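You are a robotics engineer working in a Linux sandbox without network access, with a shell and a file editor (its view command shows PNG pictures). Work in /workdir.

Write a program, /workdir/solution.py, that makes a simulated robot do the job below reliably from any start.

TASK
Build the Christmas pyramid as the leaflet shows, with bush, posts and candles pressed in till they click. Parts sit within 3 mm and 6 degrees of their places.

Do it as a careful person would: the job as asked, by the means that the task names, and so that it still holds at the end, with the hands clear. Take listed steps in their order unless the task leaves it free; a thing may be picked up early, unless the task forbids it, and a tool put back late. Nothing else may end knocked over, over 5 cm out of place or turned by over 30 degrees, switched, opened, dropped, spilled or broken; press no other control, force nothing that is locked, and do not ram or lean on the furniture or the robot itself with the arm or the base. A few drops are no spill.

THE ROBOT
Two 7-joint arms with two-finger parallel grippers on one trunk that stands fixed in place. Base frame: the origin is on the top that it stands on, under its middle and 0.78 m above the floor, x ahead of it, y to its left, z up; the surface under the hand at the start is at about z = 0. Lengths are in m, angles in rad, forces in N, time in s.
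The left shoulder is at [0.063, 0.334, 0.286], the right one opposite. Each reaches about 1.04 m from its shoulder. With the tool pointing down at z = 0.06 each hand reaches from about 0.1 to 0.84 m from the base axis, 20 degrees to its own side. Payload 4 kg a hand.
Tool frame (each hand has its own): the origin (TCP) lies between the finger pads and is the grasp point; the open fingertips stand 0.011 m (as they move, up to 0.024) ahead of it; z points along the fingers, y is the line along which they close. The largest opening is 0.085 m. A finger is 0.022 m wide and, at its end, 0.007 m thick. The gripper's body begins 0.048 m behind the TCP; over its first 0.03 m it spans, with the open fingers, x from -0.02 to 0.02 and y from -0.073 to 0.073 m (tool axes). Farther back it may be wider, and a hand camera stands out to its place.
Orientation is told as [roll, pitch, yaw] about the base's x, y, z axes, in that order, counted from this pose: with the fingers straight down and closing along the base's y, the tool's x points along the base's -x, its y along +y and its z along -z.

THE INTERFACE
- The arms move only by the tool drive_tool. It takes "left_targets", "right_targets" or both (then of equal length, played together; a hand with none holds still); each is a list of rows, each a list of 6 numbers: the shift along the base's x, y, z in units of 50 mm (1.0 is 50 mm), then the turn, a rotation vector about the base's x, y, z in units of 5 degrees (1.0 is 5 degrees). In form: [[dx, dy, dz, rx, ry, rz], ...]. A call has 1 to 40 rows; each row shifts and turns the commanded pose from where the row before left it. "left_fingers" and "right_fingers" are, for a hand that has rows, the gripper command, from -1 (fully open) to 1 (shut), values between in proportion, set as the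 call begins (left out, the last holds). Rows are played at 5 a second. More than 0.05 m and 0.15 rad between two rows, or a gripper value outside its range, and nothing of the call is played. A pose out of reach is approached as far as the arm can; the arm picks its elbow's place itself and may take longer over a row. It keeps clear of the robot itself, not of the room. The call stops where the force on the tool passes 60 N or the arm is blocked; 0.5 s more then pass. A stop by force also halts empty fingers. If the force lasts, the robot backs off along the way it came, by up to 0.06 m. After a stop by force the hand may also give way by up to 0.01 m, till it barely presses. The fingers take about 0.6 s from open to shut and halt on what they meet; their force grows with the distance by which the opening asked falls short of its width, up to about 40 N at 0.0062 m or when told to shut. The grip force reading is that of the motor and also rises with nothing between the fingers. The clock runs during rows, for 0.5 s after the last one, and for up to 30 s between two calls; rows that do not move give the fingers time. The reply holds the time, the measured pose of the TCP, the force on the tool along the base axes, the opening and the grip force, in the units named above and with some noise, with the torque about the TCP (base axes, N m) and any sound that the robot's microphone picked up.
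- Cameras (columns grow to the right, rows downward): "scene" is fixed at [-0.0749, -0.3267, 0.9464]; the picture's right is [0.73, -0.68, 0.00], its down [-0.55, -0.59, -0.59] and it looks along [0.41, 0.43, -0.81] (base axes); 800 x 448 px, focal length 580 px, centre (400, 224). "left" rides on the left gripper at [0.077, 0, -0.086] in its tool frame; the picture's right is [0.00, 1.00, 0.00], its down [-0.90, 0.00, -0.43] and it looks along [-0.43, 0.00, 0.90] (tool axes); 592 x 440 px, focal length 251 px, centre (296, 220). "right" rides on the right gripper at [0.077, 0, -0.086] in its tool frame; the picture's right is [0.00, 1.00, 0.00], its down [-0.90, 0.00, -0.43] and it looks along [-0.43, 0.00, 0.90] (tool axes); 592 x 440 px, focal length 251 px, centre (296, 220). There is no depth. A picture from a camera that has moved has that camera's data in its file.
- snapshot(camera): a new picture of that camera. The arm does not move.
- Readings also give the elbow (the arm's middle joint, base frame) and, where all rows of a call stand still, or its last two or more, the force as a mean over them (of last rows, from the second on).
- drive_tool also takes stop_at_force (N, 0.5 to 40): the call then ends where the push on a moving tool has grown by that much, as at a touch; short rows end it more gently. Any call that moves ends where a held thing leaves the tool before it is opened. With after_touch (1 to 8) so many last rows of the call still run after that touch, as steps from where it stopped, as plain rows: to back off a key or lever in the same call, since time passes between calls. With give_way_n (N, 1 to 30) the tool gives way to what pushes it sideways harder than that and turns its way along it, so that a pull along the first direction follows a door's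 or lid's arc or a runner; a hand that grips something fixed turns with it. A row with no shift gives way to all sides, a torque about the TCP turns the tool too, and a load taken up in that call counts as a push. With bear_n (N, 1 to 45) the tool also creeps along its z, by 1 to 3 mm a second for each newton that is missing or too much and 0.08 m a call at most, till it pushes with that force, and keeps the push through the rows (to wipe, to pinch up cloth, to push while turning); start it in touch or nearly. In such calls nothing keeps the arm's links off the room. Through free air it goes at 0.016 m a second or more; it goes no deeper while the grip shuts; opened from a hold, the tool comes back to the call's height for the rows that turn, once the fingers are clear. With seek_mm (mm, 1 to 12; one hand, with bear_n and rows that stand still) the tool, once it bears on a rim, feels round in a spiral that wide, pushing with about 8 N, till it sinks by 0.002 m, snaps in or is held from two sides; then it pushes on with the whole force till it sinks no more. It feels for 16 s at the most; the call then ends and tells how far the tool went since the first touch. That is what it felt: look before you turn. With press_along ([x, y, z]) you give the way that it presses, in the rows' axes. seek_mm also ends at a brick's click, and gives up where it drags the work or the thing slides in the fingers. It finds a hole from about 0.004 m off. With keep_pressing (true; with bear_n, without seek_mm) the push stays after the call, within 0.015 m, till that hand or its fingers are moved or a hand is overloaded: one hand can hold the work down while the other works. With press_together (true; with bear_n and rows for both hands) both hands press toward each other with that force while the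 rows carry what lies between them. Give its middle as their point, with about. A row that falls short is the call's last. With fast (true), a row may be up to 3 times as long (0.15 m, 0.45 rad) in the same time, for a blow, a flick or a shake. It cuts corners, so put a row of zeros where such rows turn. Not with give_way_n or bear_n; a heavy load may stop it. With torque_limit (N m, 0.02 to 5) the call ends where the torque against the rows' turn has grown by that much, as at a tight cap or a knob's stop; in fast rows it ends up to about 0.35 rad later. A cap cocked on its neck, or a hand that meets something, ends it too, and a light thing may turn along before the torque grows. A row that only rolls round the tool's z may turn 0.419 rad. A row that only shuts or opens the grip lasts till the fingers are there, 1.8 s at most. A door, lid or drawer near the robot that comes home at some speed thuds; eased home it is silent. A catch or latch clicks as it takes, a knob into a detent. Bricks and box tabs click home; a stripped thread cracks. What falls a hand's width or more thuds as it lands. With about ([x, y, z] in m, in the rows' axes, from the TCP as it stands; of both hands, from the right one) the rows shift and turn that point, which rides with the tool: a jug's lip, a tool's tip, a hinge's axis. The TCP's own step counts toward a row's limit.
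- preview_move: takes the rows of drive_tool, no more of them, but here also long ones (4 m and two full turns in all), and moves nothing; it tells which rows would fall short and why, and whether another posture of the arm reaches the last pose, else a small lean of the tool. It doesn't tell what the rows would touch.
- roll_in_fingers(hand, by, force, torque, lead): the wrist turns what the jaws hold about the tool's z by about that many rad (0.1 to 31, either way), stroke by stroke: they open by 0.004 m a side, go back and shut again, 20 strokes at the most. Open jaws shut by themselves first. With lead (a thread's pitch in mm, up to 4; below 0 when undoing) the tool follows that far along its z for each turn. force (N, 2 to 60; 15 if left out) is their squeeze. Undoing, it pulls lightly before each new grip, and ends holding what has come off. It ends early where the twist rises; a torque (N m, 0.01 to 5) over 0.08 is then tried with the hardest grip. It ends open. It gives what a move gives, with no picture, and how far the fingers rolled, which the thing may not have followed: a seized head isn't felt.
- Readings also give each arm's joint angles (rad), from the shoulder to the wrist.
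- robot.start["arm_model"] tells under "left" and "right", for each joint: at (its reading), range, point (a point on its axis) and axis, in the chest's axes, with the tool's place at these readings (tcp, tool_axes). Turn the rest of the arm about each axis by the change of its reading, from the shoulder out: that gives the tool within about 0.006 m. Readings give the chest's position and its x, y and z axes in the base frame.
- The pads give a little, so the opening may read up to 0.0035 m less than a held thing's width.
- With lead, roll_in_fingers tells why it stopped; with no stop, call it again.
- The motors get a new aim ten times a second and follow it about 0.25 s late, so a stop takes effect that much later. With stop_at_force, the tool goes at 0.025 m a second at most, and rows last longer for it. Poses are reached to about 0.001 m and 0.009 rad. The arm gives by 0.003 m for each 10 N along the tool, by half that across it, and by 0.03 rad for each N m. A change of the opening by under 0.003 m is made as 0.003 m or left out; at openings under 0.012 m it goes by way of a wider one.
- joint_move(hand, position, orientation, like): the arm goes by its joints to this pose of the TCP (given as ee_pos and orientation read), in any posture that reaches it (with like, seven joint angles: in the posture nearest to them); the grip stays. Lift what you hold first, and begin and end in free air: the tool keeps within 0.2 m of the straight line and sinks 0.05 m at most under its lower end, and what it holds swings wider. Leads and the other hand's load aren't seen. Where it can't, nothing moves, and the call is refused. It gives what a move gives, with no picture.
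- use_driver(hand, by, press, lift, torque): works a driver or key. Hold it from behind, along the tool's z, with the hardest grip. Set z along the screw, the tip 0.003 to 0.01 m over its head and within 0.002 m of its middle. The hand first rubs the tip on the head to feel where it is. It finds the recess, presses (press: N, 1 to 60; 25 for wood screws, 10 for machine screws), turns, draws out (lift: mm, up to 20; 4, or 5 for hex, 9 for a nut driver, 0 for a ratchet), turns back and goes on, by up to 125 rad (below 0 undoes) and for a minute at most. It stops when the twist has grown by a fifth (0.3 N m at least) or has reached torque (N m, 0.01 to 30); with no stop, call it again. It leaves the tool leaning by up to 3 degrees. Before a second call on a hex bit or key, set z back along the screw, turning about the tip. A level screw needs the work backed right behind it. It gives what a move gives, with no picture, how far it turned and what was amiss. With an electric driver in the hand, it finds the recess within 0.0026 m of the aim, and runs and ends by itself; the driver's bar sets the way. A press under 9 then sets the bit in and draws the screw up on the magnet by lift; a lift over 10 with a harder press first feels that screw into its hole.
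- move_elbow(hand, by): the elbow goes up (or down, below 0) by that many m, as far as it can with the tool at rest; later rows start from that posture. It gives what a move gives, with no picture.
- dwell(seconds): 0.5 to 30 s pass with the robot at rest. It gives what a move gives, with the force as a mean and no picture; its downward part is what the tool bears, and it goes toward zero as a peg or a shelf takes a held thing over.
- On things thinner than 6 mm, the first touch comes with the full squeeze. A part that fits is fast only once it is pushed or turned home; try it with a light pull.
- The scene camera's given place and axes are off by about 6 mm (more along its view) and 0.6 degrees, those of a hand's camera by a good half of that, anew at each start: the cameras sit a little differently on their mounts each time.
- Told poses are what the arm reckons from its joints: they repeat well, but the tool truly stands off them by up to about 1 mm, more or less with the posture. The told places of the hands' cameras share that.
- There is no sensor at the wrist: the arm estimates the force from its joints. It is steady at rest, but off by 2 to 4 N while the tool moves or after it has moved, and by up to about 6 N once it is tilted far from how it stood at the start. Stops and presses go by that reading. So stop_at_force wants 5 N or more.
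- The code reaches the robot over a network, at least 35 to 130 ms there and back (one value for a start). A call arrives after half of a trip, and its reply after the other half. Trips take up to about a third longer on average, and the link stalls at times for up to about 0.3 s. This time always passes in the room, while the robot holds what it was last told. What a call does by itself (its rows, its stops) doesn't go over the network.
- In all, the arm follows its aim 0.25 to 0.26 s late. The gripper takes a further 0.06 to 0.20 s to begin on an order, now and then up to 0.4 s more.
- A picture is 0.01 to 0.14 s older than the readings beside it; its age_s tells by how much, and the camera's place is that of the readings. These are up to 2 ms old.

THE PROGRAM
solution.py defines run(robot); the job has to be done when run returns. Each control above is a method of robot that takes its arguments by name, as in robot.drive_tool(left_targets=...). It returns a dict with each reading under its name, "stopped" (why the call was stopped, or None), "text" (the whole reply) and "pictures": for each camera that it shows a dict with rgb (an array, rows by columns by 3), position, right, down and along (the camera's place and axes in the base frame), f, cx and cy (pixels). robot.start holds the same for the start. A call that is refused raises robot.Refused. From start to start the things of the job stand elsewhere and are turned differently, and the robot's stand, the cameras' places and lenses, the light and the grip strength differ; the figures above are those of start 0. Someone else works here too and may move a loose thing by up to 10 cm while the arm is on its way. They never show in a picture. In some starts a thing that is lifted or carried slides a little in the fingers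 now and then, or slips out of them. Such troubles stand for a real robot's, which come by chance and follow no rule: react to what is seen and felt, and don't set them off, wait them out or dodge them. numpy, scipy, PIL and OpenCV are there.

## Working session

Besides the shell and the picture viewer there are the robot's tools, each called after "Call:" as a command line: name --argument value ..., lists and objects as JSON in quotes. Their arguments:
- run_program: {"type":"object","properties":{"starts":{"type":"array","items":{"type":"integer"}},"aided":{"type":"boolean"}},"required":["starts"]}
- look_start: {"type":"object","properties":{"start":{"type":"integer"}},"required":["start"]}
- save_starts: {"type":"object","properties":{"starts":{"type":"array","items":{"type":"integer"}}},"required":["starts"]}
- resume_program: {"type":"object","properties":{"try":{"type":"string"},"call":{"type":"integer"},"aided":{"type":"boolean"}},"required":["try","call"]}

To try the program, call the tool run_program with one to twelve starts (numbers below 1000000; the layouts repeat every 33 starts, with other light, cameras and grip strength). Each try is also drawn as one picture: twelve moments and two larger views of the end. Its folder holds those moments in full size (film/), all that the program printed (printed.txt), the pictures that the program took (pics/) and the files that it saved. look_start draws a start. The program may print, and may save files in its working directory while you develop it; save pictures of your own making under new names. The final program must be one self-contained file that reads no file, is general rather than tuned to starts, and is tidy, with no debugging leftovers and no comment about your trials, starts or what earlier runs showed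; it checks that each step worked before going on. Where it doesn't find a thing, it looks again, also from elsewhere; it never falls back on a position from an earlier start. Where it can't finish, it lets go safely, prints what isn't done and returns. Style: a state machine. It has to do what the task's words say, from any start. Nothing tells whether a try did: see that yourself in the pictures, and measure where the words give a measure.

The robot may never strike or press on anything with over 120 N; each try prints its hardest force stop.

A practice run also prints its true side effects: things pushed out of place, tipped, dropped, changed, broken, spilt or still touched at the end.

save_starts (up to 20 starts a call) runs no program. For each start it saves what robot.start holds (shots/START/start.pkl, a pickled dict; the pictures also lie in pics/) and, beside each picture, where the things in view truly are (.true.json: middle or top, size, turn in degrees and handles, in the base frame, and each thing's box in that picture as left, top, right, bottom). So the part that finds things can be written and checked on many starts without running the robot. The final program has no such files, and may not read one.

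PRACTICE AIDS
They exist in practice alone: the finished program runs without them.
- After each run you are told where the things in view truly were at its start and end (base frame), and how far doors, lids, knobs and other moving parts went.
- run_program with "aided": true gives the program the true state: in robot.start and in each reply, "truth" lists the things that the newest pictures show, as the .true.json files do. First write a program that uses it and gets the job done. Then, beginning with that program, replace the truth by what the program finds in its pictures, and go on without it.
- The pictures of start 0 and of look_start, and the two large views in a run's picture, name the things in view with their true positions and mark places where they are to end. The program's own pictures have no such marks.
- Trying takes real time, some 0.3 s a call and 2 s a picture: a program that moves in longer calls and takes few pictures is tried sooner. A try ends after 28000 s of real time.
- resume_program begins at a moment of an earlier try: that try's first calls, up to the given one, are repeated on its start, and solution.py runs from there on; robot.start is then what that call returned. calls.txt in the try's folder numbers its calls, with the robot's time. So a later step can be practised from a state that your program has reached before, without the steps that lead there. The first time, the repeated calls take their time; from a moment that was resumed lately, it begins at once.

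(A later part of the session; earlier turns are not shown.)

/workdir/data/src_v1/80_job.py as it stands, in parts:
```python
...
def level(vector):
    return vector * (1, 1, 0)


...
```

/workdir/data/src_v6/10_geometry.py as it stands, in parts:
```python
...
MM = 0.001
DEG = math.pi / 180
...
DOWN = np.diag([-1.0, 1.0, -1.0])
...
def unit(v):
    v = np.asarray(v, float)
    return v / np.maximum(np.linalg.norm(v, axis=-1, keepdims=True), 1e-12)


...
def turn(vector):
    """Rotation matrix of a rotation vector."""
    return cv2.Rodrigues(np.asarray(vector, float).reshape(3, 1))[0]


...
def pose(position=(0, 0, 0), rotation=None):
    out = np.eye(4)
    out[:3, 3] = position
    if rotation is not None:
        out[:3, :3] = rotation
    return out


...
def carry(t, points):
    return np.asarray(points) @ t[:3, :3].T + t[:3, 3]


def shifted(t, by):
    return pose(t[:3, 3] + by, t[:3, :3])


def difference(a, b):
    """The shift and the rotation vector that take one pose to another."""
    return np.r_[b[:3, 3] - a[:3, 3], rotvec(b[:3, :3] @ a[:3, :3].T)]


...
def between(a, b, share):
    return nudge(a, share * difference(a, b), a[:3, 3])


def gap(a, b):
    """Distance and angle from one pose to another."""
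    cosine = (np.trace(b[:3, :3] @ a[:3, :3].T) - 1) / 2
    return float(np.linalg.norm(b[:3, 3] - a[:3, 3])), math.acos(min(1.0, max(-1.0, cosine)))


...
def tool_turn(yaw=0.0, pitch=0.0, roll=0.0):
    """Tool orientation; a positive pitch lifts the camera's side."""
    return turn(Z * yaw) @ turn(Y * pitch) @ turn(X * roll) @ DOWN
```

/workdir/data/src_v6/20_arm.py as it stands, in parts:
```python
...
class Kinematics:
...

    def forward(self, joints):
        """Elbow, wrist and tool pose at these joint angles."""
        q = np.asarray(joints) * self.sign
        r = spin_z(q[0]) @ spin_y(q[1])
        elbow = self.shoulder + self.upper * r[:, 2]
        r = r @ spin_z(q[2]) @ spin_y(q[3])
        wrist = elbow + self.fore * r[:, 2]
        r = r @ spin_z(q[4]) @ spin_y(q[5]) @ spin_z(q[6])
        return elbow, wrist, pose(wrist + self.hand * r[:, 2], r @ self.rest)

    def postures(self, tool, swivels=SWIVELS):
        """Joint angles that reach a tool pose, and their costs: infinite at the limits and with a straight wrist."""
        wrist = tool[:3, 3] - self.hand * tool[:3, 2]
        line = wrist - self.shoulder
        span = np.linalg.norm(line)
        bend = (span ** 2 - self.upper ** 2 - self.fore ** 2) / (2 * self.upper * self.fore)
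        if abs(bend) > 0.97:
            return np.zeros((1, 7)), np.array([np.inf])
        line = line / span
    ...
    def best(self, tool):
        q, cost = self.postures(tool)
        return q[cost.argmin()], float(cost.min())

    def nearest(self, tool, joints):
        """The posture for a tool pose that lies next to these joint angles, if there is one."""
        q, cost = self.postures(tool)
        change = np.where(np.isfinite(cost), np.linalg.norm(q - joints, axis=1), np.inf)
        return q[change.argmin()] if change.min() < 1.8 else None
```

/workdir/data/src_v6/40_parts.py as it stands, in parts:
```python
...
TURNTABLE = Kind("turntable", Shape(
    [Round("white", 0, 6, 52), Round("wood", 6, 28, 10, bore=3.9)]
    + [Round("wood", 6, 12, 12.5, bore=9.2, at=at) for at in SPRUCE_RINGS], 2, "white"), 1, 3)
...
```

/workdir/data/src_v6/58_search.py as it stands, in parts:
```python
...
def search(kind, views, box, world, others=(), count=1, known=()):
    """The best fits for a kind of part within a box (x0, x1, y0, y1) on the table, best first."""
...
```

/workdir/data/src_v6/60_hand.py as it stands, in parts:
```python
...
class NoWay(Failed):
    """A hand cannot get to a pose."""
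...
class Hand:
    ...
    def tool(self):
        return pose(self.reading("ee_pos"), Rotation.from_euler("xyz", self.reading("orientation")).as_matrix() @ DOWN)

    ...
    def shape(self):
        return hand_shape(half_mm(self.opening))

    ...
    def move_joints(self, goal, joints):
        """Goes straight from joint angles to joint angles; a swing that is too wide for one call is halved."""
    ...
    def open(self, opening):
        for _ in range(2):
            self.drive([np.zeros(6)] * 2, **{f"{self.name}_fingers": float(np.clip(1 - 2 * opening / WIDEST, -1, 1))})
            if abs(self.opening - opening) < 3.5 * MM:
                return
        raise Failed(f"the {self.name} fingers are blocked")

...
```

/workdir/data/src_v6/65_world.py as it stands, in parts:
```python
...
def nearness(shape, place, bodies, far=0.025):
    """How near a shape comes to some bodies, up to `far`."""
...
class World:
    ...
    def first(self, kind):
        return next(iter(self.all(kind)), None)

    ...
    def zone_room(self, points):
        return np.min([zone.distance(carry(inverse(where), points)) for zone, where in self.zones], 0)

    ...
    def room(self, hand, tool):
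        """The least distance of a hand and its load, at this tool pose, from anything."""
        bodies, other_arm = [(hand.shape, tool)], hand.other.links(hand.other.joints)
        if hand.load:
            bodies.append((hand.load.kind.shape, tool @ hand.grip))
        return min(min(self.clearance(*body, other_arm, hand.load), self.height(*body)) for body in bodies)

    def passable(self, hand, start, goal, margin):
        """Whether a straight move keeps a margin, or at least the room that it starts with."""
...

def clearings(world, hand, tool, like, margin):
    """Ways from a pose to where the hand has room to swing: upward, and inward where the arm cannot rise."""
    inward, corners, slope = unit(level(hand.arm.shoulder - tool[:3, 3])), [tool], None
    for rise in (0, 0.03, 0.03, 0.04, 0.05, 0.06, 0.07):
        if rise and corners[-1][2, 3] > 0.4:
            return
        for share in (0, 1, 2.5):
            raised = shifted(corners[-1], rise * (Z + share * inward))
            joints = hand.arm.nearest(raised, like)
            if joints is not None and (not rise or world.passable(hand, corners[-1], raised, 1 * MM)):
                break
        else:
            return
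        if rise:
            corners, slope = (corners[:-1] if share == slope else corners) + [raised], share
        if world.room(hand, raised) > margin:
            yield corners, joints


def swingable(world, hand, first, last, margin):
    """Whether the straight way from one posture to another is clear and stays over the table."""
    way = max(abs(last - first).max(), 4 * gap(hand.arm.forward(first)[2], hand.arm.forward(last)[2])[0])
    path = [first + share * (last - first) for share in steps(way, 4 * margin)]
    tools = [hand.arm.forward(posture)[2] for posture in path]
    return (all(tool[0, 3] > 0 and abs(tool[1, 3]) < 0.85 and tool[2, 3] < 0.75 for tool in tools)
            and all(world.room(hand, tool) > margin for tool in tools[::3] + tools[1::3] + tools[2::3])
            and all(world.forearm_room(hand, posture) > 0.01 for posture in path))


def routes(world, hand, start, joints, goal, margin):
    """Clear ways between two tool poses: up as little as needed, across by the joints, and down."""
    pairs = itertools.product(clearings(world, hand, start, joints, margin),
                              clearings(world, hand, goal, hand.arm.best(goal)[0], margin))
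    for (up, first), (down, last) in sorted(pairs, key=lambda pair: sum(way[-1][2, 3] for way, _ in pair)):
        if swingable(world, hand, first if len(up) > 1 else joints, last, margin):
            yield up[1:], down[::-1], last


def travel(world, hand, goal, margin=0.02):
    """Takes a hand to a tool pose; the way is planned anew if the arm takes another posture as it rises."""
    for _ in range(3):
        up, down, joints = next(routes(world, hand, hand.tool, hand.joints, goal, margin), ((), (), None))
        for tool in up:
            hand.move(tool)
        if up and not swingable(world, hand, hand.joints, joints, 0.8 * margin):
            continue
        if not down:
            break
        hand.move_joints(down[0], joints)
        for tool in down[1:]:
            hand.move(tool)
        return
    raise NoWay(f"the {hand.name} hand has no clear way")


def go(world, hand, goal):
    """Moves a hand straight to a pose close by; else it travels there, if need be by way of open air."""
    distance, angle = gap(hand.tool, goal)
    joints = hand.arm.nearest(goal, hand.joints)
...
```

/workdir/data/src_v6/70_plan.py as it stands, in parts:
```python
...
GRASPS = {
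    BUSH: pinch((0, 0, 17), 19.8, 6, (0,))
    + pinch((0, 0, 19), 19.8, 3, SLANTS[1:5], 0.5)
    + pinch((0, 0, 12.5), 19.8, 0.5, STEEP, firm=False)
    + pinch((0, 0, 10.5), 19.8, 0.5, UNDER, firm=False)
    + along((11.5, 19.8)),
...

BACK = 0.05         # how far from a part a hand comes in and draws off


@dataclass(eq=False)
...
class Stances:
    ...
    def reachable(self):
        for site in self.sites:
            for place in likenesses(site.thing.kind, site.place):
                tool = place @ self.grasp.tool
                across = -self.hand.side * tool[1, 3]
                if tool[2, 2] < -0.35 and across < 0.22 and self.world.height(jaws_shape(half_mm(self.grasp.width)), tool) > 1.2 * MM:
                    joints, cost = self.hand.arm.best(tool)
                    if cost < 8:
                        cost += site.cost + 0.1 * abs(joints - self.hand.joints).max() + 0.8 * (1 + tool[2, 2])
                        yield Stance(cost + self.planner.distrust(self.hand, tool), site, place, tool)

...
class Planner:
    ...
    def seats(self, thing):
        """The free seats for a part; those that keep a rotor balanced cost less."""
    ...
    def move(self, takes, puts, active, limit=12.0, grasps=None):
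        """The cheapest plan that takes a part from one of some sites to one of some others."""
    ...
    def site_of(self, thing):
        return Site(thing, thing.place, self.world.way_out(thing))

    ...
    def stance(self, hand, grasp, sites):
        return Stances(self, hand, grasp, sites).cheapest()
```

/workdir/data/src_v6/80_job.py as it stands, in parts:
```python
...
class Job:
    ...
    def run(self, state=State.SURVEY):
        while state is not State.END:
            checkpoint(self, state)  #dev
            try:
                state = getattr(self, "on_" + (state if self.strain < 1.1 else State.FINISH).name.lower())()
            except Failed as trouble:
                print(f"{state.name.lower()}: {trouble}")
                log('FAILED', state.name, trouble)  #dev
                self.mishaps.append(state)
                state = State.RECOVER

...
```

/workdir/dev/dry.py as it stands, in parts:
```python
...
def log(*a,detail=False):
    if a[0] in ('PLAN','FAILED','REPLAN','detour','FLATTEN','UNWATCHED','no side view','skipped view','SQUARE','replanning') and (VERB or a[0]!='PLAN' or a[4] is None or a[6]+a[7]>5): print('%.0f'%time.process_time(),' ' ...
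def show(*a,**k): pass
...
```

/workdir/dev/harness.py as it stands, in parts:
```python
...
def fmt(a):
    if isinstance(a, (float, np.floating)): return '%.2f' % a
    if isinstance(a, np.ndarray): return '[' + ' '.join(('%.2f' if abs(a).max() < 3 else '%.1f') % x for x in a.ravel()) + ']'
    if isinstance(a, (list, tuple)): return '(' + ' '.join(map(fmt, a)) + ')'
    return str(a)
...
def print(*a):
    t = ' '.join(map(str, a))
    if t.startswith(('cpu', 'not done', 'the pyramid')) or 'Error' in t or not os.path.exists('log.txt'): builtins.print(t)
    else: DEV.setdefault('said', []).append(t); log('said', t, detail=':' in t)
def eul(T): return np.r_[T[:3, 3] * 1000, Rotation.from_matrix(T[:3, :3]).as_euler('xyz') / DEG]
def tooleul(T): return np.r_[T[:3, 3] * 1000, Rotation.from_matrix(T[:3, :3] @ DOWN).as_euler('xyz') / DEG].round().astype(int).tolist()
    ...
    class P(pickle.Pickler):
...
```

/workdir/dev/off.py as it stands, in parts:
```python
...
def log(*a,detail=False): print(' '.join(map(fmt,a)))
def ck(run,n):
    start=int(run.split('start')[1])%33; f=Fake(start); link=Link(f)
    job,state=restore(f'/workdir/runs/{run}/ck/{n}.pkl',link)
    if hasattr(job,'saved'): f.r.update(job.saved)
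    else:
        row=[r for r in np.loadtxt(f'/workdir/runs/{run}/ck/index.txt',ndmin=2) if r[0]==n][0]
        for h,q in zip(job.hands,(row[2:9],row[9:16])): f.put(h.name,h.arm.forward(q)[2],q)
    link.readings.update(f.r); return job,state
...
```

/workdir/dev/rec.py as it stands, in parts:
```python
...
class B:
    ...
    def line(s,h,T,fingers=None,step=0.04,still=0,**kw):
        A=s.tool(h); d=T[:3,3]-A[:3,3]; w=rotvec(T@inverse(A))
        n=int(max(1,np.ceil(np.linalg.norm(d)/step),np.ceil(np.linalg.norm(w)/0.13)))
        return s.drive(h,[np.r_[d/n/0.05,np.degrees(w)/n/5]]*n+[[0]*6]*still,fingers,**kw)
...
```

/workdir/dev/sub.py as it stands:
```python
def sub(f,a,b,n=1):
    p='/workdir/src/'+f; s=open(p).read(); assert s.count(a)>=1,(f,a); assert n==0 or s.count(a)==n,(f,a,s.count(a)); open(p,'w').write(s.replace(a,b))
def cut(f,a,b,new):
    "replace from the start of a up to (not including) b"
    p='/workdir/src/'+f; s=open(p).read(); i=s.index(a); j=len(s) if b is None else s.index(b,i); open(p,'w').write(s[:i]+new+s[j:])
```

```bash
cd /workdir && cat dev/fake.py | head -60; cat > v/t21.py <<'E'
exec(open('/workdir/dev/off.py').read())
def sw(arm,q):
    e,w,T=arm.forward(q); line=unit(w-arm.shoulder); up=unit(Z-line*line[2]); d=e-arm.shoulder
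    return math.atan2(d@np.cross(line,up),d@up)
for run,n in (('022_start62',118),('022_start49',127)):
    job,st=ck(run,n); w=job.world; P=job.planner; t=w.first(TURNTABLE); builtins.print(run,st.name,fmt(eul(t.place)))
    for h in job.hands:
      for g in GRASPS[TURNTABLE]:
        row=[]
        for sites in ([P.site_of(t)],P.seats(t)):
            s=P.stance(h,g,sites)
            if not s: break
            q=h.arm.best(s.tool)[0]; a=sw(h.arm,q); hi=shifted(s.tool,(0.27-s.tool[2,3])*Z)
            q2=h.arm.postures(hi,np.array([a]))[0][0]
            row.append('c%.1f y%d sw%.1f q4-6 %s up %s'%(s.cost,tooleul(s.tool)[5],a,fmt(q[3:6]),fmt(q2[3:6])))
        if len(row)==2: builtins.print(h.name[0],tooleul(g.tool)[4:],' | '.join(row))
for run,ns in (('022_start62',(131,132)),('022_start49',(140,141))):
    for r in np.loadtxt(f'/workdir/runs/{run}/ck/index.txt',ndmin=2):
        if r[0] in ns:
            h=job.hands[run.endswith('49')]; q=r[2:9] if h.name=='left' else r[9:16]
            builtins.print(run,r[0],fmt(q),'sw %.2f'%sw(h.arm,q),tooleul(h.arm.forward(q)[2]))
E
python3 v/t21.py
```

```text
import pickle
class Fake:
    """kinematic stand-in for the robot, for planner tests"""
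    class Refused(Exception): pass
    def __init__(s,n=2):
        s.start=pickle.load(open(f'/workdir/shots/{n}/start.pkl','rb')); s.r=dict(s.start); s.t=0
        s.k={h:Kinematics(s.start['arm_model'][h],np.array(s.start['chest position'])) for h in HANDS}
    def put(s,h,T,q):
        s.r[h+'_ee_pos']=T[:3,3]; s.r[h+'_orientation']=Rotation.from_matrix(T[:3,:3]@DOWN).as_euler('xyz'); s.r[h+'_joint angles']=q; s.r['t']=s.t; s.r['stopped']=None
        return s.r
    def joint_move(s,hand,position,orientation,like):
        s.t+=.7+abs(np.array(like)-s.r[hand+'_joint angles']).max()/.35
        return s.put(hand,pose(position,Rotation.from_euler('xyz',orientation).as_matrix()@DOWN),np.array(like))
    def drive_tool(s,**a):
        h='left' if 'left_targets' in a else 'right'; d=np.sum(a[h+'_targets'],0); s.t+=.5+.2*len(a[h+'_targets'])
        T=pose(s.r[h+'_ee_pos']+d[:3]*.05,turn(d[3:]*5*DEG)@Rotation.from_euler('xyz',s.r[h+'_orientation']).as_matrix()@DOWN)
        if h+'_fingers' in a: s.r[h+'_grip_width']=.085*(1-a[h+'_fingers'])/2
        q=s.k[h].nearest(T,np.array(s.r[h+'_joint angles']))
        return s.put(h,T,q if q is not None else s.r[h+'_joint angles'])
022_start62 CHOOSE [442.3 -222.7 8.1 0.0 -0.0 60.1]
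l [-42, 0] c2.6 y-60 sw0.4 q4-6 [1.84 -2.32 0.50] up [1.67 -1.10 0.52] | c1.2 y60 sw0.0 q4-6 [1.87 0.66 1.10] up [1.69 0.59 1.50]
l [50, 60] c1.8 y120 sw0.4 q4-6 [1.95 -2.66 0.72] up [1.82 -1.64 0.45] | c1.3 y-120 sw0.2 q4-6 [1.80 0.54 1.12] up [1.68 0.54 1.49]
l [58, 60] c4.6 y120 sw0.6 q4-6 [2.02 -2.80 1.03] up [1.95 -2.13 0.69] | c1.6 y-120 sw0.2 q4-6 [1.74 0.58 1.24] up [1.66 0.60 1.56]
022_start49 CHOOSE [486.5 -228.6 8.9 -0.0 0.0 33.2]
r [58, 0] c3.0 y153 sw-0.4 q4-6 [2.35 1.98 0.69] up [2.27 1.22 0.63] | c2.2 y-180 sw-0.2 q4-6 [1.85 1.27 0.86] up [1.77 1.03 1.01]
022_start62 131.0 [0.49 0.99 -0.66 1.93 2.72 0.61 -2.27] sw -0.54 [437, -214, 60, 0, 50, 120]
022_start62 132.0 [0.86 0.43 -0.08 1.81 2.21 -0.07 -2.12] sw -0.04 [435, -210, 275, 0, 50, 120]
022_start49 140.0 [1.45 1.08 0.75 2.39 2.14 0.43 2.59] sw -0.66 [469, -225, 73, 0, 58, 153]
022_start49 141.0 [1.50 1.01 0.85 2.40 2.11 0.37 2.69] sw -0.69 [467, -227, 103, 0, 58, 153]
```

```bash
cd /workdir && cat > v/t22.py <<'E'
exec(open('/workdir/dev/off.py').read())
import re,collections
job,st=ck('022_start62',118); H={h.name:h for h in job.hands}
rows=[]
for f in sorted(glob.glob('/workdir/runs/0[12]*/log.txt')):
    run=f.split('/')[-2]
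    if int(run[:3])<14: continue
    cur=None
    for l in open(f):
        m=re.search(r' PLAN (\w+) (\w+) seat (\w+) cost ([\d.-]+) ([\d.-]+) .*take \((.*?)\) \d+ put \((.*?)\)',l)
        if m:
            qs=[]
            for s in m.group(6,7):
                v=np.array(s.split(),float); T=pose(v[:3]/1000,Rotation.from_euler('xyz',v[3:]*DEG).as_matrix()@DOWN); q,c=H[m[2]].arm.best(T); qs.append(np.r_[q[3:6],min(c,99)])
            cur=[run,l.split()[0],m[1],m[2][0],m[3],qs,0,0]; rows.append(cur)
        elif cur and ('REFUSED' in l): cur[6]+=1
        elif cur and ('no clear way' in l or 'short' in l) and 'said' not in l: cur[7]+=1
builtins.print(len(rows))
for r in rows:
    bad=r[6] or r[7]; odd=any(abs(q[1])>1.57 or q[0]>2.25 or q[2]<.6 for q in r[5])
    if odd or r[6]: builtins.print(r[0],r[1],r[2],r[3],r[4],fmt(r[5][0]),fmt(r[5][1]),'REF %d NOWAY %d'%(r[6],r[7]) if bad else '')
E
python3 v/t22.py | cut -c1-130 | head -70
```

```text
1332
018_start12 50/92 bush r 0 [1.75 0.00 0.67 0.00] [2.02 0.00 0.55 0.03] 
018_start12 69/162 bush r 0 [1.74 0.00 0.67 0.00] [2.02 0.00 0.55 0.03] 
018_start12 361/469 turntable r 0 [2.19 0.12 0.81 0.22] [1.93 -0.73 0.96 0.11] REF 3 NOWAY 1
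018_start12 459/616 spruce r 0 [2.24 0.92 0.52 0.23] [2.09 -0.34 0.58 0.02] 
018_start12 486/661 spruce r 2 [2.18 0.84 0.56 0.15] [2.14 0.35 0.59 0.01] 
018_start3 132/221 turntable r 0 [1.45 0.34 1.37 0.01] [2.28 -2.47 0.66 0.83] REF 3 NOWAY 1
018_start3 543/775 candle r 3 [2.29 0.41 0.51 0.11] [1.84 0.32 0.71 0.01] 
018_start3 631/903 vane l None [2.08 -0.38 0.58 0.08] [1.11 -0.21 1.51 0.00] 
018_start3 706/1026 vane l 1 [2.25 -0.32 0.77 0.23] [1.85 -0.40 1.16 0.02] REF 3 NOWAY 0
018_start7 50/93 bush r 0 [1.72 -0.08 0.70 0.00] [2.02 0.00 0.55 0.03] 
018_start7 60/138 bush r 0 [1.73 -0.00 0.68 0.00] [2.02 -0.00 0.55 0.03] 
018_start7 71/164 bush r 0 [1.90 0.00 0.58 0.01] [2.02 0.00 0.55 0.03] 
018_start7 92/212 bush r 0 [2.08 -0.79 0.53 0.19] [2.10 -0.76 0.60 0.12] 
019_start0 202/326 spruce r 0 [1.91 0.77 0.65 0.06] [1.42 -0.45 1.10 0.02] REF 2 NOWAY 0
019_start0 475/729 candle r 0 [2.22 -0.30 0.60 0.01] [1.00 -0.22 1.21 0.00] 
019_start0 508/771 hub l 0 [2.00 0.00 0.54 0.05] [1.87 0.00 1.05 0.00] 
019_start0 566/853 vane l 0 [2.36 -0.06 0.62 0.00] [1.88 -0.20 1.05 0.00] 
019_start0 626/955 vane l 5 [2.29 0.03 0.70 0.00] [1.44 -0.17 1.52 0.00] 
019_start12 50/92 bush r 0 [1.75 0.00 0.67 0.00] [2.02 0.00 0.55 0.03] 
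019_start12 235/380 spruce r 2 [2.01 -0.37 0.59 0.02] [2.05 -0.32 0.57 0.02] 
019_start12 333/522 beam r 0 [2.23 -0.84 0.56 0.32] [1.82 -0.00 0.95 0.00] 
019_start12 408/632 candle r 3 [2.26 0.35 0.56 0.03] [2.29 0.77 0.59 0.14] 
019_start12 442/680 candle r 1 [2.26 -0.32 0.57 0.02] [1.74 -0.24 0.88 0.01] 
019_start12 621/965 vane r 5 [1.58 1.68 0.53 0.83] [1.74 0.00 1.09 0.00] 
019_start18 50/90 bush r 0 [1.71 0.00 0.69 0.00] [2.02 0.00 0.55 0.03] 
019_start18 112/199 turntable r 0 [2.39 2.48 0.69 0.90] [2.46 1.78 0.71 1.00] REF 181 NOWAY 54
019_start2 50/89 bush r 0 [1.63 0.00 0.74 0.00] [2.02 0.00 0.55 0.03] 
019_start2 125/214 turntable l 0 [1.32 -1.63 0.54 0.49] [1.79 -1.00 0.91 0.10] 
019_start2 201/311 spruce l 2 [1.39 0.60 0.65 0.04] [1.62 -0.53 0.96 0.03] REF 2 NOWAY 0
019_start2 262/435 spruce l 1 [1.14 0.28 0.59 0.01] [0.91 0.21 1.57 0.06] 
019_start2 362/586 beam l 0 [1.88 0.21 0.55 0.03] [1.37 0.00 1.15 0.00] REF 0 NOWAY 2
019_start2 483/758 candle r 2 [2.10 -0.02 0.73 0.00] [2.14 0.73 0.59 0.12] 
019_start2 569/886 hub l 0 [1.92 -0.00 0.59 0.00] [1.39 -0.00 1.22 0.00] 
019_start2 679/1055 vane l 3 [2.33 0.02 0.47 0.26] [1.52 -0.23 1.12 0.01] 
019_start2 708/1094 vane l 0 [2.41 -0.58 0.57 0.26] [1.21 0.17 1.39 0.00] 
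019_start2 772/1193 vane l 4 [2.45 -0.86 0.60 0.90] [1.23 0.03 1.50 0.00] REF 0 NOWAY 2
019_start22 184/281 spruce r 2 [2.29 1.51 0.59 0.29] [1.96 0.70 0.72 0.05] 
019_start22 245/379 spruce r 1 [2.25 0.20 0.57 0.08] [1.43 0.13 1.11 0.00] 
019_start25 50/93 bush r 0 [1.72 -0.05 0.67 0.00] [2.02 0.00 0.55 0.03] 
019_start25 124/224 turntable r 0 [2.38 -2.63 0.65 0.80] [1.97 -0.85 0.98 0.07] 
019_start25 186/311 spruce r 0 [2.27 0.46 0.66 0.02] [1.38 0.02 1.37 0.00] REF 0 NOWAY 2
019_start25 216/368 spruce r 2 [2.10 -0.29 0.60 0.01] [2.08 -0.30 0.57 0.02] 
019_start25 245/423 spruce r 1 [2.36 1.58 0.59 0.31] [2.22 0.80 0.57 0.08] 
019_start25 496/819 candle r 3 [2.16 0.23 0.65 0.01] [2.37 0.85 0.52 0.23] 
019_start25 697/1170 vane l None [2.05 0.25 0.87 0.01] [1.99 -0.37 0.56 0.03] 
019_start25 705/1186 vane r None [1.44 -0.19 0.82 0.00] [2.36 0.01 0.58 0.00] 
019_start25 726/1233 vane r 5 [2.44 0.50 0.62 0.46] [1.88 -0.16 1.07 0.13] 
019_start25 763/1305 vane r None [2.08 -1.70 0.48 0.54] [0.97 0.10 0.93 0.01] REF 72 NOWAY 42
019_start5 195/317 spruce r 2 [2.03 0.97 0.52 0.18] [1.62 0.58 0.89 0.03] 
019_start5 253/410 spruce r None [1.15 -0.09 1.31 0.00] [2.35 0.50 0.54 0.06] 
019_start5 276/451 spruce l 1 [2.38 2.64 0.90 1.03] [1.85 -0.76 1.24 0.06] 
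019_start5 550/836 hub l 0 [2.00 0.00 0.54 0.04] [1.87 0.00 1.05 0.00] 
019_start5 579/877 vane l 0 [1.93 -0.66 0.52 0.17] [1.87 0.02 1.05 0.00] 
019_start5 606/914 vane l 3 [2.19 -0.44 0.54 0.13] [1.85 -0.02 1.06 0.00] 
019_start5 636/959 vane l 2 [2.30 0.00 0.70 0.00] [2.25 0.57 0.73 0.03] 
019_start5 698/1057 vane l 4 [2.45 0.49 0.53 0.64] [1.58 0.07 1.33 0.00] 
019_start5 729/1102 vane l 1 [2.31 1.00 0.61 0.10] [1.78 0.11 1.26 0.00] REF 0 NOWAY 1
019_start7 50/92 bush r 0 [1.71 -0.08 0.70 0.00] [2.02 0.00 0.56 0.02] 
019_start7 176/278 spruce r 1 [2.29 -0.11 0.69 0.00] [1.46 0.20 1.30 0.00] REF 0 NOWAY 2
019_start7 203/322 spruce r 2 [2.18 -0.87 0.54 0.18] [2.26 0.92 0.57 0.38] 
019_start7 229/366 spruce r 0 [2.18 0.82 0.57 0.14] [2.11 -0.33 0.53 0.07] 
019_start7 322/501 beam r 0 [2.38 1.01 0.47 0.56] [1.87 -0.00 0.93 0.00] 
019_start7 397/601 candle r 3 [2.33 0.77 0.58 0.13] [2.32 0.76 0.59 0.14] 
019_start7 431/643 candle r 1 [2.26 -0.32 0.58 0.02] [1.82 -0.26 0.83 0.01] 
019_start7 462/685 candle r 0 [2.21 -0.31 0.59 0.01] [1.60 -0.23 0.95 0.01] 
019_start7 669/992 vane r 1 [1.49 -1.52 0.48 0.83] [2.15 -0.40 0.51 0.10] 
020_start1 50/92 bush r 0 [1.69 -0.05 0.69 0.00] [2.02 0.00 0.55 0.03] 
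020_start1 72/172 bush r 0 [1.88 -0.00 0.63 0.00] [2.02 0.00 0.55 0.03] 
020_start1 134/257 turntable r 0 [2.40 2.17 1.29 1.08] [1.93 -0.74 0.96 0.11] 
```

```bash
cd /workdir && cat > v/t23.py <<'E'
exec(open('/workdir/dev/off.py').read())
job,st=ck('022_start62',118); H={h.name:h for h in job.hands}
def glide(arm,q,T,W=np.ones(7)):
    q=np.array(q,float); T0=arm.forward(q)[2]; n=max(2,int(gap(T0,T)[0]/.01)+int(gap(T0,T)[1]/.05))
    for s in np.r_[np.linspace(0,1,n+1)[1:],1]:
        A=arm.forward(q)[2]; d=difference(A,between(T0,T,s))
        J=np.array([difference(A,arm.forward(q+1e-5*e)[2]) for e in np.eye(7)]).T/1e-5
        q=q+W*(J.T@np.linalg.solve((J*W)@J.T+1e-5*np.eye(6),d))
    return q
for run,ns,h in (('022_start62',(131,132),'left'),('022_start49',(140,141),'right')):
    R={r[0]:(r[2:9] if h=='left' else r[9:16]) for r in np.loadtxt(f'/workdir/runs/{run}/ck/index.txt',ndmin=2)}
    a,b=R[ns[0]],R[ns[1]]; arm=H[h].arm
    builtins.print(fmt(a),'\n',fmt(b),'\n',fmt(glide(arm,a,arm.forward(b)[2])))
E
python3 v/t23.py; ls runs | grep -E '^0(19|2)' | sed 's/.*start//' | awk '{print $1%33}' | sort -n | uniq | tr '\n' ' '; ls runs | tr '\n' ' ' | cut -c1-3000 | tail -c 1500
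```

```text
[0.49 0.99 -0.66 1.93 2.72 0.61 -2.27] 
 [0.86 0.43 -0.08 1.81 2.21 -0.07 -2.12] 
 [0.86 0.43 -0.09 1.81 2.24 -0.07 -2.14]
[1.45 1.08 0.75 2.39 2.14 0.43 2.59] 
 [1.50 1.01 0.85 2.40 2.11 0.37 2.69] 
 [1.51 1.01 0.85 2.41 2.12 0.36 2.68]
0 1 2 4 5 6 7 8 9 11 12 13 16 18 19 22 24 25 26 27 29 32 003_start0 004_start0 005_start0 006_start11 006_start18 006_start2 006_start25 006_start29 006_start5 007_start0 008_start0 009_start0 009_start1 010_start0 010_start2 011_start2 012_start2 013_start2 014_start0 014_start2 014_start7 015_start7 016_start7 017_start7 018_start0 018_start12 018_start3 018_start7 019_start0 019_start12 019_start18 019_start2 019_start22 019_start25 019_start5 019_start7 020_start1 020_start16 020_start18 020_start22 020_start24 020_start25 020_start27 020_start4 020_start6 020_start9 021_start6 022_start34 022_start39 022_start41 022_start44 022_start46 022_start49 022_start52 022_start57 022_start59 022_start60 022_start62 022_start65 
```

```bash
cd /workdir && cat dev/sub.py && cat src/10_geometry.py | sed -n 1,119p && grep -n "nearest(" src/*.py dev/*.py | cut -c1-150; grep -n "def sketch" -A22 src/58_search.py
```

```text
def sub(f,a,b,n=1):
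    p='/workdir/src/'+f; s=open(p).read(); assert s.count(a)>=1,(f,a); assert n==0 or s.count(a)==n,(f,a,s.count(a)); open(p,'w').write(s.replace(a,b))
def cut(f,a,b,new):
    "replace from the start of a up to (not including) b"
    p='/workdir/src/'+f; s=open(p).read(); i=s.index(a); j=len(s) if b is None else s.index(b,i); open(p,'w').write(s[:i]+new+s[j:])
import enum
import functools
import heapq
import itertools
import math
import re
from dataclasses import dataclass, field, replace

import cv2
import numpy as np
from scipy import ndimage
from scipy.spatial.transform import Rotation

MM = 0.001
DEG = math.pi / 180
X, Y, Z = np.eye(3)
HANDS = ("left", "right")
DOWN = np.diag([-1.0, 1.0, -1.0])


# ---------------------------------------------------------------- rigid motions

def unit(v):
    v = np.asarray(v, float)
    return v / np.maximum(np.linalg.norm(v, axis=-1, keepdims=True), 1e-12)


def wrap(angle, period=2 * math.pi):
    return (angle + period / 2) % period - period / 2


def turn(vector):
    """Rotation matrix of a rotation vector."""
    return cv2.Rodrigues(np.asarray(vector, float).reshape(3, 1))[0]


def rotvec(matrix):
    return Rotation.from_matrix(matrix[:3, :3]).as_rotvec()


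def pose(position=(0, 0, 0), rotation=None):
    out = np.eye(4)
    out[:3, 3] = position
    if rotation is not None:
        out[:3, :3] = rotation
    return out


def inverse(t):
    return pose(-t[:3, :3].T @ t[:3, 3], t[:3, :3].T)


def carry(t, points):
    return np.asarray(points) @ t[:3, :3].T + t[:3, 3]


def shifted(t, by):
    return pose(t[:3, 3] + by, t[:3, :3])


def difference(a, b):
    """The shift and the rotation vector that take one pose to another."""
    return np.r_[b[:3, 3] - a[:3, 3], rotvec(b[:3, :3] @ a[:3, :3].T)]


def nudge(place, step, pivot):
    """A pose moved by a shift and by a turn about a point."""
    rotation = turn(step[3:])
    return pose(pivot + step[:3] + rotation @ (place[:3, 3] - pivot), rotation @ place[:3, :3])


def between(a, b, share):
    return nudge(a, share * difference(a, b), a[:3, 3])


def gap(a, b):
    """Distance and angle from one pose to another."""
    cosine = (np.trace(b[:3, :3] @ a[:3, :3].T) - 1) / 2
    return float(np.linalg.norm(b[:3, 3] - a[:3, 3])), math.acos(min(1.0, max(-1.0, cosine)))


def swing(a, b):
    """The least rotation that takes direction a to direction b."""
    axis = np.cross(a, b)
    if np.linalg.norm(axis) < 1e-9:
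        axis = 1e-12 * np.cross(a, X if abs(a[0]) < 0.9 else Y)
    return turn(axis / np.linalg.norm(axis) * math.atan2(np.linalg.norm(axis), np.dot(a, b)))


def yaw_of(t):
    return math.atan2(t[1, 0] - t[0, 1], t[0, 0] + t[1, 1])


def roll_pitch_yaw(r):
    return [math.atan2(r[2, 1], r[2, 2]), math.atan2(-r[2, 0], math.hypot(r[0, 0], r[1, 0])), math.atan2(r[1, 0], r[0, 0])]


def lean_of(t):
    return math.acos(min(1.0, max(-1.0, t[2, 2])))


def level(vector):
    return vector * np.array([1.0, 1.0, 0.0])


def spun_like(place, other):
    """A pose turned about its own z so as to come as near as it can to another's orientation."""
    return pose(place[:3, 3], swing(other[:3, 2], place[:3, 2]) @ other[:3, :3])


def segment_distance(points, a, b):
    share = np.clip((points - a) @ (b - a) / max((b - a) @ (b - a), 1e-12), 0, 1)
    return np.linalg.norm(points - a - np.outer(share, b - a), axis=1)


def tool_turn(yaw=0.0, pitch=0.0, roll=0.0):
    """Tool orientation; a positive pitch lifts the camera's side."""
    return turn(Z * yaw) @ turn(Y * pitch) @ turn(X * roll) @ DOWN

src/20_arm.py:80:    def nearest(self, tool, joints):
src/65_world.py:170:            joints = hand.arm.nearest(raised, like)
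src/65_world.py:220:    joints = hand.arm.nearest(goal, hand.joints)
src/65_world.py:278:        if share > 0.6 and hand.arm.nearest(tool, like) is not None and world.room(hand, tool) > 0.012:
src/65_world.py:309:    postures = [worker.joints] + [worker.arm.nearest(tool, worker.joints) for tool in tools]
src/70_plan.py:229:        if any(arm.nearest(shifted(tool, by), joints) is None for by in (-BACK * tool[:3, 2], (rise + 0.05) * Z)):
src/80_job.py:491:        if any(hand.arm.nearest(t, hand.joints) is None or nearness(shape, t, fixed) < 2 * MM
dev/fake.py:18:        q=s.k[h].nearest(T,np.array(s.r[h+'_joint angles']))
32:def sketch(shape, direction):
33-    """A few contour points, with tangents and paints, as seen from about this direction."""
34-    look = unit(direction)
35-    points, tangents, _, paints = shape.contour(shape.middle + 0.3 * look)
36-    length = np.cumsum(np.linalg.norm(np.cross(tangents, look), axis=1))
37-    picks = np.searchsorted(length, steps(40, 1) * length[-1])
38-    return points[picks], tangents[picks], np.searchsorted(shape.palette, paints[picks])
39-
40-
41-def tile_scores(kind, view, maps, spot):
42-    """How well the picture's edges agree with each lie at each shift round a spot."""
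43-    places, camera = lies(kind), view.camera
44-    turns, origins = places[:, :3, :3], places[:, :3, 3] + spot
45-    looks = unit(np.einsum("hji,hj->hi", turns, camera[:3, 3] - origins) - kind.shape.middle)
46-    points, tangents, paints = map(np.array, zip(*(sketch(kind.shape, tuple(d)) for d in (4 * looks).round())))
47-    seen = (points @ turns.transpose(0, 2, 1) + (origins - camera[:3, 3])[:, None]) @ camera[:3, :3]
48-    along = tangents @ turns.transpose(0, 2, 1) @ camera[:3, :3]
49-    along = along[..., :2] - seen[..., :2] * along[..., 2:] / np.maximum(seen[..., 2:], 0.01)
50-    heading = (np.arctan2(along[..., 0], -along[..., 1]) * HEADINGS / math.pi).round().astype(np.int32) % HEADINGS
51-    x, y, z = (seen[..., k, None].astype(np.float32) + (SHIFTS @ camera[:3, k]).astype(np.float32) for k in range(3))
52-    scale = np.float32(view.focal / 2) / np.maximum(z, np.float32(0.01))
53-    height, width = maps.shape[2:]
54-    columns = np.clip(x * scale + np.float32(view.centre[0] / 2 + 0.5), 0, width - 1).astype(np.int32)
```

```bash
cd /workdir && cat > v/p7.py <<'E'
exec(open('/workdir/dev/sub.py').read())
cut('20_arm.py','    def forward(self, joints):','    def postures(','''    def chain(self, joints):
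        """A point on each joint's axis, the axes, and the tool pose."""
        rotation, point, points, axes = np.eye(3), self.shoulder, [], []
        for angle, axis, length in zip(joints * self.sign, itertools.cycle((Z, Y)), (0, self.upper, 0, self.fore, 0, self.hand, 0)):
            points.append(point)
            axes.append(rotation @ axis)
            rotation = rotation @ turn(angle * axis)
            point = point + length * rotation[:, 2]
        return np.array(points), np.array(axes) * self.sign[:, None], pose(point, rotation @ self.rest)

    def forward(self, joints):
        """Elbow, wrist and tool pose at these joint angles."""
        points, _, tool = self.chain(joints)
        return points[3], points[5], tool

''')
cut('20_arm.py','    def nearest(',None,'''    def leeway(self, joints):
        """How far a posture keeps from the joints' limits and from a straight elbow or wrist."""
        straight = (joints * self.sign)[[3, 5]].min() - 0.25
        return min(straight, (joints - self.low).min() - 0.04, (self.high - joints).min() - 0.04)

    def glide(self, joints, *tools):
        """The posture in which straight moves through tool poses end; None if the arm cannot follow them."""
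        least = min(0.0, self.leeway(joints) - 0.02)
        points, axes, now = self.chain(joints)
        for tool in tools:
            distance, angle = gap(now, tool)
            for left in (*range(math.ceil(distance / 0.03 + angle / 0.15), 0, -1), 1):
                jacobian = np.c_[np.cross(axes, now[:3, 3] - points), axes].T
                joints = joints + jacobian.T @ np.linalg.solve(jacobian @ jacobian.T + 1e-5 * np.eye(6), difference(now, tool) / left)
                if self.leeway(joints) < least:
                    return None
                points, axes, now = self.chain(joints)
        return joints
''')
cut('65_world.py','def clearings(','def swingable(','''def clearings(world, hand, tool, joints, margin):
    """Ways from a pose to where the hand has room to swing: upward, and inward where the arm cannot rise."""
    inward, corners, slope = unit(level(hand.arm.shoulder - tool[:3, 3])), [tool], None
    for rise in (0, 0.03, 0.03, 0.04, 0.05, 0.06, 0.07):
        if rise and corners[-1][2, 3] > 0.4:
            return
        for share in (0, 1, 2.5):
            raised = shifted(corners[-1], rise * (Z + share * inward))
            posture = hand.arm.glide(joints, raised)
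            if posture is not None and (not rise or world.passable(hand, corners[-1], raised, 1 * MM)):
                break
        else:
            return
        if rise:
            corners, slope, joints = (corners[:-1] if share == slope else corners) + [raised], share, posture
        if world.room(hand, raised) > margin:
            yield corners, joints


''')
cut('65_world.py','def routes(','def go(','''def routes(world, hand, start, joints, goal, margin):
    """Clear ways between two tool poses: up as little as needed, across by the joints, and down."""
    posture, cost = hand.arm.best(goal)
    if cost == math.inf:
        return
    pairs = itertools.product(clearings(world, hand, start, joints, margin), clearings(world, hand, goal, posture, margin))
    for (up, first), (down, last) in sorted(pairs, key=lambda pair: sum(way[-1][2, 3] for way, _ in pair)):
        if swingable(world, hand, first, last, margin):
            yield up[1:], down[::-1], last


def travel(world, hand, goal, margin=0.02):
    """Takes a hand to a tool pose; the way is planned anew if the arm takes another posture as it rises."""
    for _ in range(3):
        up, down, joints = next(routes(world, hand, hand.tool, hand.joints, goal, margin), ((), (), None))
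        for tool in up:
            hand.move(tool)
        if up and not swingable(world, hand, hand.joints, joints, 0.8 * margin):
            continue
        if not down:
            break
        hand.move_joints(down[0], joints)
        for tool in down[1:]:
            hand.move(tool)
        return
    raise NoWay(f"the {hand.name} hand has no clear way")


''')
sub('65_world.py','''    joints = hand.arm.nearest(goal, hand.joints)
    if distance < 0.2 and angle < 0.3 and joints is not None and world.passable(hand, hand.tool, goal, 4 * MM):''','''    if (distance < 0.2 and angle < 0.3 and hand.arm.glide(hand.joints, goal) is not None
            and world.passable(hand, hand.tool, goal, 4 * MM)):''')
sub('65_world.py',"if share > 0.6 and hand.arm.nearest(tool, like) is not None and world.room(hand, tool) > 0.012:","if share > 0.6 and hand.arm.best(tool)[1] < math.inf and hand.arm.glide(like, tool) is not None and world.room(hand, tool) > 0.012:")
sub('65_world.py',"[worker.arm.nearest(tool, worker.joints) for tool in tools]","[worker.arm.glide(worker.joints, tool) for tool in tools]")
sub('70_plan.py',"any(arm.nearest(shifted(tool, by), joints) is None for","any(arm.glide(joints, shifted(tool, by)) is None for")
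sub('70_plan.py',"""                        cost += site.cost + 0.1""","""                        cost += AWKWARD * (abs(joints[4]) > 1.6) + site.cost + 0.1""")
sub('70_plan.py',"""draws off
""","""draws off
AWKWARD = 12.0      # the cost of a wrist that is bent backward, as it straightens when the hand rises
""")
sub('80_job.py',"""        if any(hand.arm.nearest(t, hand.joints) is None or nearness(shape, t, fixed) < 2 * MM
               or world.zone_room(carry(t, shape.sparse)).min() < 0 for t in tools):""","""        if hand.arm.glide(hand.joints, *tools) is None or any(
                nearness(shape, t, fixed) < 2 * MM or world.zone_room(carry(t, shape.sparse)).min() < 0 for t in tools):""")
sub('58_search.py',"    look = unit(direction)\n","    look = unit(direction if any(direction[:2]) else (0.5, 0, direction[2]))\n")
sub('80_job.py',"            except Failed as trouble:\n                print(f\"{state","            except (Failed, ArithmeticError, LookupError, ValueError) as trouble:\n                if not isinstance(trouble, Failed): log('EXCEPTION', traceback.format_exc())  #dev\n                print(f\"{state")
E
python3 v/p7.py && sed -i 's/        q=s.k\[h\].nearest(T,np.array(s.r\[h+._joint angles.\]))/        q=s.k[h].glide(np.array(s.r[h+"_joint angles"]),T)\n        if q is None: log("FAILED glide",h,tooleul(T),np.array(s.r[h+"_joint angles"]))/' dev/fake.py && sed -i "s/if a\[0\] in ('PLAN'/if a[0] in ('FAILED glide','EXCEPTION','PLAN'/" dev/dry.py && ./build.sh dev && python3 - <<'E'
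exec(open('/workdir/dev/off.py').read())
job,st=ck('022_start62',118); h=job.hands[1]; a=np.array([1.45,1.08,.75,2.39,2.14,.43,2.59]); T=shifted(h.arm.forward(a)[2],np.array([-.002,-.002,.03]))
t=time.time(); q=h.arm.glide(a,T); builtins.print(q,time.time()-t, gap(h.arm.forward(q)[2],T))
for h in job.hands:
    T=pose((.4,.1,.1),tool_turn(2.5,.3)); q=h.arm.best(T)[0]; U=shifted(T,np.array([.05,.1,.15])); t=time.time(); r=h.arm.glide(q,U); builtins.print(gap(h.arm.forward(q)[2],T),gap(h.arm.forward(r)[2],U),time.time()-t,h.arm.sign)
E
```

```text
2639 solution.py
[1.5  1.01 0.85 2.41 2.12 0.37 2.68] 0.0014379024505615234 (2.646663092370175e-06, 0.0)
(4.398840497832554e-05, 0.0) (2.8736328824563953e-06, 0.0) 0.0021729469299316406 [-1.  1.  1.  1.  1.  1.  1.]
(3.5501290790104565e-05, 0.0) (0.00014367867073276317, 0.0) 0.002631664276123047 [ 1.  1. -1.  1. -1.  1. -1.]
```

```bash
cd /workdir && cat src/75_measure.py | sed -n 60,185p
```

```text
def track_spindle(world, views):
    """Finds how the spindle leans in its bush; tells whether it was seen."""
    spindle, pivot = world.first(SPINDLE), 0.01 * Z
    upright, others = STEPS[SPINDLE].resting(spindle.parent, 0), occluders(world, spindle)
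    starts = [nudge(upright, np.r_[0, 0, 0, lean * DEG], carry(upright, pivot)) for lean in [0 * X, *0.8 * circle(6)]]
    fits = [refine(SPINDLE.shape, start, views, [0.3 * MM] * 3 + [0.5 * DEG] * 2 + [0.01 * DEG], others, pivot=pivot)
            for start in starts]
    fit = max(fits, key=lambda fit: fit.score - 0.02 * (lean_of(fit.place) / DEG) ** 2)
    seen = fit.score > 0.35 and lean_of(fit.place) < 2.5 * DEG
    log('spindle', fit.score, fit.count, eul(fit.place), truth_of(world.hands[0].link, Thing(SPINDLE, fit.place)), detail=fit.score > 0.5)  #dev
    for v in views: show('spindle', v, [(SPINDLE.shape, fit.place)], others, carry(fit.place, 0.16 * Z))  #dev
    if seen:
        world.shift(spindle, fit.place)
    return seen


def track_rotor(world, rotor, views):
    """Finds how the turntable or the hub has turned and tipped; tells whether it was seen."""
    kind, others, period = rotor.kind, occluders(world, rotor), 2 * math.pi / rotor.kind.folds
    centre = STEPS[SPINDLE].resting(world.first(FOOT), 0) @ STEPS[kind].seats[0]
    spread = [1 * MM] * 2 + [0.6 * MM] + [1.2 * DEG] * 2 + [8 * DEG]
    starts = [pose(centre[:3, 3], turn(Z * (yaw_of(rotor.place) + angle))) for angle in (steps(period, 9 * DEG) - 0.5) * period]
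    fit = best_fit(refine(kind.shape, start, views, spread, others) for start in [rotor.place, *starts])
    log(kind.name, fit.score, fit.count, eul(fit.place), truth_of(world.hands[0].link, Thing(kind, fit.place)), detail=fit.score > 0.55 and gap(fit.place, rotor.place)[1] < 3 * DEG)  #dev
    if fit.score < FOUND or fit.count < 60:
        return False
    place = min(likenesses(kind, fit.place), key=lambda p: gap(p, rotor.place)[1])
    riders = [t for t in world.things if t.parent is rotor and not t.doubted]
    if gap(place, rotor.place)[1] > 6 * DEG and 0 < len(riders) < kind.folds:
        solid = world.bodies(*riders, *(hand.load for hand in world.hands))
        place = max(likenesses(kind, place), key=lambda p: sum(
            refine(t.kind.shape, p @ inverse(rotor.place) @ t.place, views, [1 * MM] * 3 + [2 * DEG] * 3, solid).score
            for t in riders))
    world.shift(rotor, place)
    return True


def in_seat(world, thing, views):
    """Whether the views show a fitted part in its seat; None where they show too little of it."""
    kind, step = thing.kind, STEPS[thing.kind]
    rest = step.resting(thing.parent, thing.seat)
    if kind in (TURNTABLE, HUB):
        track_rotor(world, thing, views)
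        rest = spun_like(rest, thing.place)
    lean = 0.6 * DEG if kind is SPINDLE else 2 * DEG
    fit = refine(kind.shape, rest, views, [1.2 * MM] * 3 + [lean] * 2 + [2.5 * DEG], occluders(world, thing), pivot=0 * Z)
    distance, angle = gap(rest, fit.place)
    good = fit.score > FOUND and distance < 3.5 * MM and angle < 6 * DEG
    log('seat?', kind.name, thing.seat, good, fit.score, fit.count, eul(inverse(rest) @ fit.place), truth_of(world.hands[0].link, Thing(kind, fit.place)), detail=good and fit.score > 0.52)  #dev
    for v in views[:1 if good else 3]: show('seat', v, [(kind.shape, fit.place)], occluders(world, thing))  #dev
    if fit.count < 30:
        return None
    if good and kind not in (SPINDLE, TURNTABLE, HUB) and not thing.fast:
        thing.place = fit.place
    return good


def stuck(world, thing, views):
    """The best fit for a part that stands above its seat."""
    step = STEPS[thing.kind]
    rest = spun_like(step.resting(thing.parent, thing.seat), thing.place)
    return best_fit(refine(thing.kind.shape, shifted(rest, rise * Z), views, [3 * MM] * 3 + [8 * DEG] * 3, occluders(world, thing))
                    for rise in np.arange(4 * MM, step.depth + 3 * MM, 4 * MM))


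def review_fitted(world, views):
    """Doubts the fitted parts that are not seen in their seats, and frees those that are seen beside them."""
    track_foot(world, views)
    for thing in [t for kind in STEPS for t in world.fitted(kind)]:
        near = nearest_views(views, thing.middle, 5)
        verdict = in_seat(world, thing, near) if near and thing in world.things and not thing.fast else None
        if verdict is not None:
            thing.doubted = not verdict
        if verdict is False:
            fit = stuck(world, thing, near)
            log('stuck?', fit.score, eul(fit.place))  #dev
            if fit.score > 0.55 and not np.less(gap(fit.place, thing.place), (3.5 * MM, 8 * DEG)).all():
                world.remove(thing)
                world.add(thing.kind, fit.place)


def review_loose(world, things, views):
    """Corrects the poses of loose parts that the views show well; gives those that seem to be gone."""
    gone = []
    for thing in things:
        near = nearest_views(views, thing.middle, 4)
        if len(near) >= 2:
            fit = locate(thing.kind, thing.place, near, world, occluders(world, thing))
            if fit.count > 60 and fit.score > 0.55:
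                thing.place = fit.place
            elif fit.count > 100 and fit.score < 0.3 and thing.kind is not VANE_HOLDER:
                log('gone', thing.kind.name, fit.score, fit.count, eul(thing.place))  #dev
                gone.append(thing)
    return gone


def leaners(world, kind, views, others):
    """Fits for a kind of part in those of its stands that are not known to be taken."""
    stands = [place for shape, place in world.stands if shape is STANDS.get(kind)
              and all(gap(place, thing.place)[0] > 0.01 for thing in world.all(kind))]
    nears = [nearest_views(views, carry(place, kind.shape.middle), 4) for place in stands]
    return [locate_in_stand(kind, place, near, world, others) for place, near in zip(stands, nears) if len(near) > 1]


def find_missing(world, views, box, mirages):
    """Adds the missing parts that the views show; gives the places of matches too poor to be believed."""
    leads = []
    for kind in (TURNTABLE, HUB, BEAM, POST, SPINDLE, CANDLE, SPRUCE, VANE, BUSH, VANE_HOLDER):
        for model in (stood(kind), kind) if kind in STANDS else (kind,):
            wanted, doubted = world.missing(kind), [t for t in world.all(kind) if t.doubted]
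            if not wanted:
                break
            others = world.bodies(*doubted)
            fits = search(model, views, box, world, others, wanted, leaners(world, model, views, others))
            log('found', kind.name, [f.score for f in fits[:wanted + 1]], [eul(f.place).round().astype(int).tolist() for f in fits[:wanted]] if kind is not VANE_HOLDER else '')  #dev
            fits = [fit for fit in fits if sum(other is kind and gap(fit.place, place)[0] < 0.015 for other, place in mirages) < 2
                    and not any(overlap(kind.shape, fit.place, *t.body) for t in doubted)]
            for fit in fits[:wanted]:
                if fit.score > FOUND + 0.08 * bool(doubted):
                    world.add(kind, fit.place)
                    if model is not kind:
                        world.stands.append((STANDS[kind], fit.place))
                elif kind is not VANE_HOLDER:
                    leads.append(fit)
    return [fit.place[:3, 3] for fit in sorted(leads, key=lambda fit: -fit.score) if fit.score > 0.3]
```

```bash
cd /workdir && grep -h -B30 'top press' runs/0[12]*/log.txt | grep -E 'top press|FITTED|pressed' | cut -c1-120 | tail -30; grep -n "CANDLE = \|BUSH = \|POST = " -A4 src/40_parts.py | cut -c1-200
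```

```text
828/1678   pressed False [0.07 0.49 2.36]
832/1681 FITTED candle 1  askew 0.00
842/1699   top press True [-0.0 0.0 -6.2]
452/1023   pressed False [0.90 0.52 1.60]
456/1027 FITTED post 0 (truth [0.29 1.02 -0.19] -40.00 0) askew 0.00
467/1050   top press True [0.3 0.1 -7.8]
669/1256   pressed False [-0.31 -0.37 2.36]
673/1259 FITTED candle 1  askew 0.00
682/1275   top press True [-0.7 -0.3 -4.2]
78/166   pressed False [0.55 0.57 -2.46]
82/170 FITTED bush 0  askew 0.00
91/186   top press True [-0.7 -0.2 -6.4]
86/161   pressed False [0.19 0.75 0.32]
90/165 FITTED bush 0  askew 0.00
99/180   top press True [0.5 0.0 -5.6]
81/162   pressed False [0.29 0.51 -1.07]
85/165 FITTED bush 0  askew 0.00
96/183   top press False [-0.3 0.0 -4.9]
86/195   pressed False [0.9 -0.3 -3.9]
90/198 FITTED bush 0  askew 0.00
100/218   top press True [-0.1 -0.2 -4.9]
78/156   pressed False [-0.31 -0.01 -1.89]
82/159 FITTED bush 0  askew 0.00
91/175   top press True [0.0 0.2 -6.8]
81/172   pressed False [1.4 -0.1 -4.9]
85/176 FITTED bush 0  askew 0.00
95/195   top press True [-0.1 0.6 -6.4]
78/158   pressed False [0.56 0.24 -1.55]
82/162 FITTED bush 0  askew 0.00
92/178   top press True [0.1 0.2 -6.9]
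39:BUSH = Kind("bush", Shape([Round("brass", 0, 3, 9.9, rims=(True, False)),
40-                           Round("brass", 3, 23, 9.9, bore=3.8, rims=(False, True))], 1.5),
41-            1, 0, rests=((0, 0), (0, 90)), spares=((0, 0), (0, 90)), tips=((0, 20),), flip=end_for_end(23))
42-SPINDLE = Kind("spindle", Shape([Round("steel", 0, 152.5, 3.65), Round("steel", 22, 25, 9),
43-                                 Round("steel", 152.5, 176, 2.4)], 1.5),
--
51:POST = Kind("post", Shape(
52-    [Round("wood", 0, 10, 4.6), Round("wood", 10, 12.8, 8.35, rims=(True, False)), Round("red", 12.8, 16.3, 8.6)]
53-    + turned("wood", [(16.3, 8.35), (23.5, 6.5), (31, 8.2), (50, 7.4), (92, 7.4), (111.5, 8.1), (117, 6.5), (124.9, 8.35)])
54-    + [Round("red", 124.9, 128.4, 8.6), Round("wood", 128.4, 131.6, 8.35, rims=(False, True)),
55-       Round("wood", 131.6, 147, 3.2)]),
--
61:CANDLE = Kind("candle", Shape([Round("red", 0, 62.5, 6.8, rims=(True, False)),
62-                               Round("red", 62.5, 70, 6.8, 2, rims=(False, False))], 1.5),
63-              4, 0, rests=((0, 0), (0, 90)), spares=((0, 0), (0, 90)), flip=end_for_end(68))
64-HUB = Kind("hub", Shape(
65-    [Round("red", 0, 6, 29), Round("red", 6, 36, 8.6, bore=3.0)]
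```

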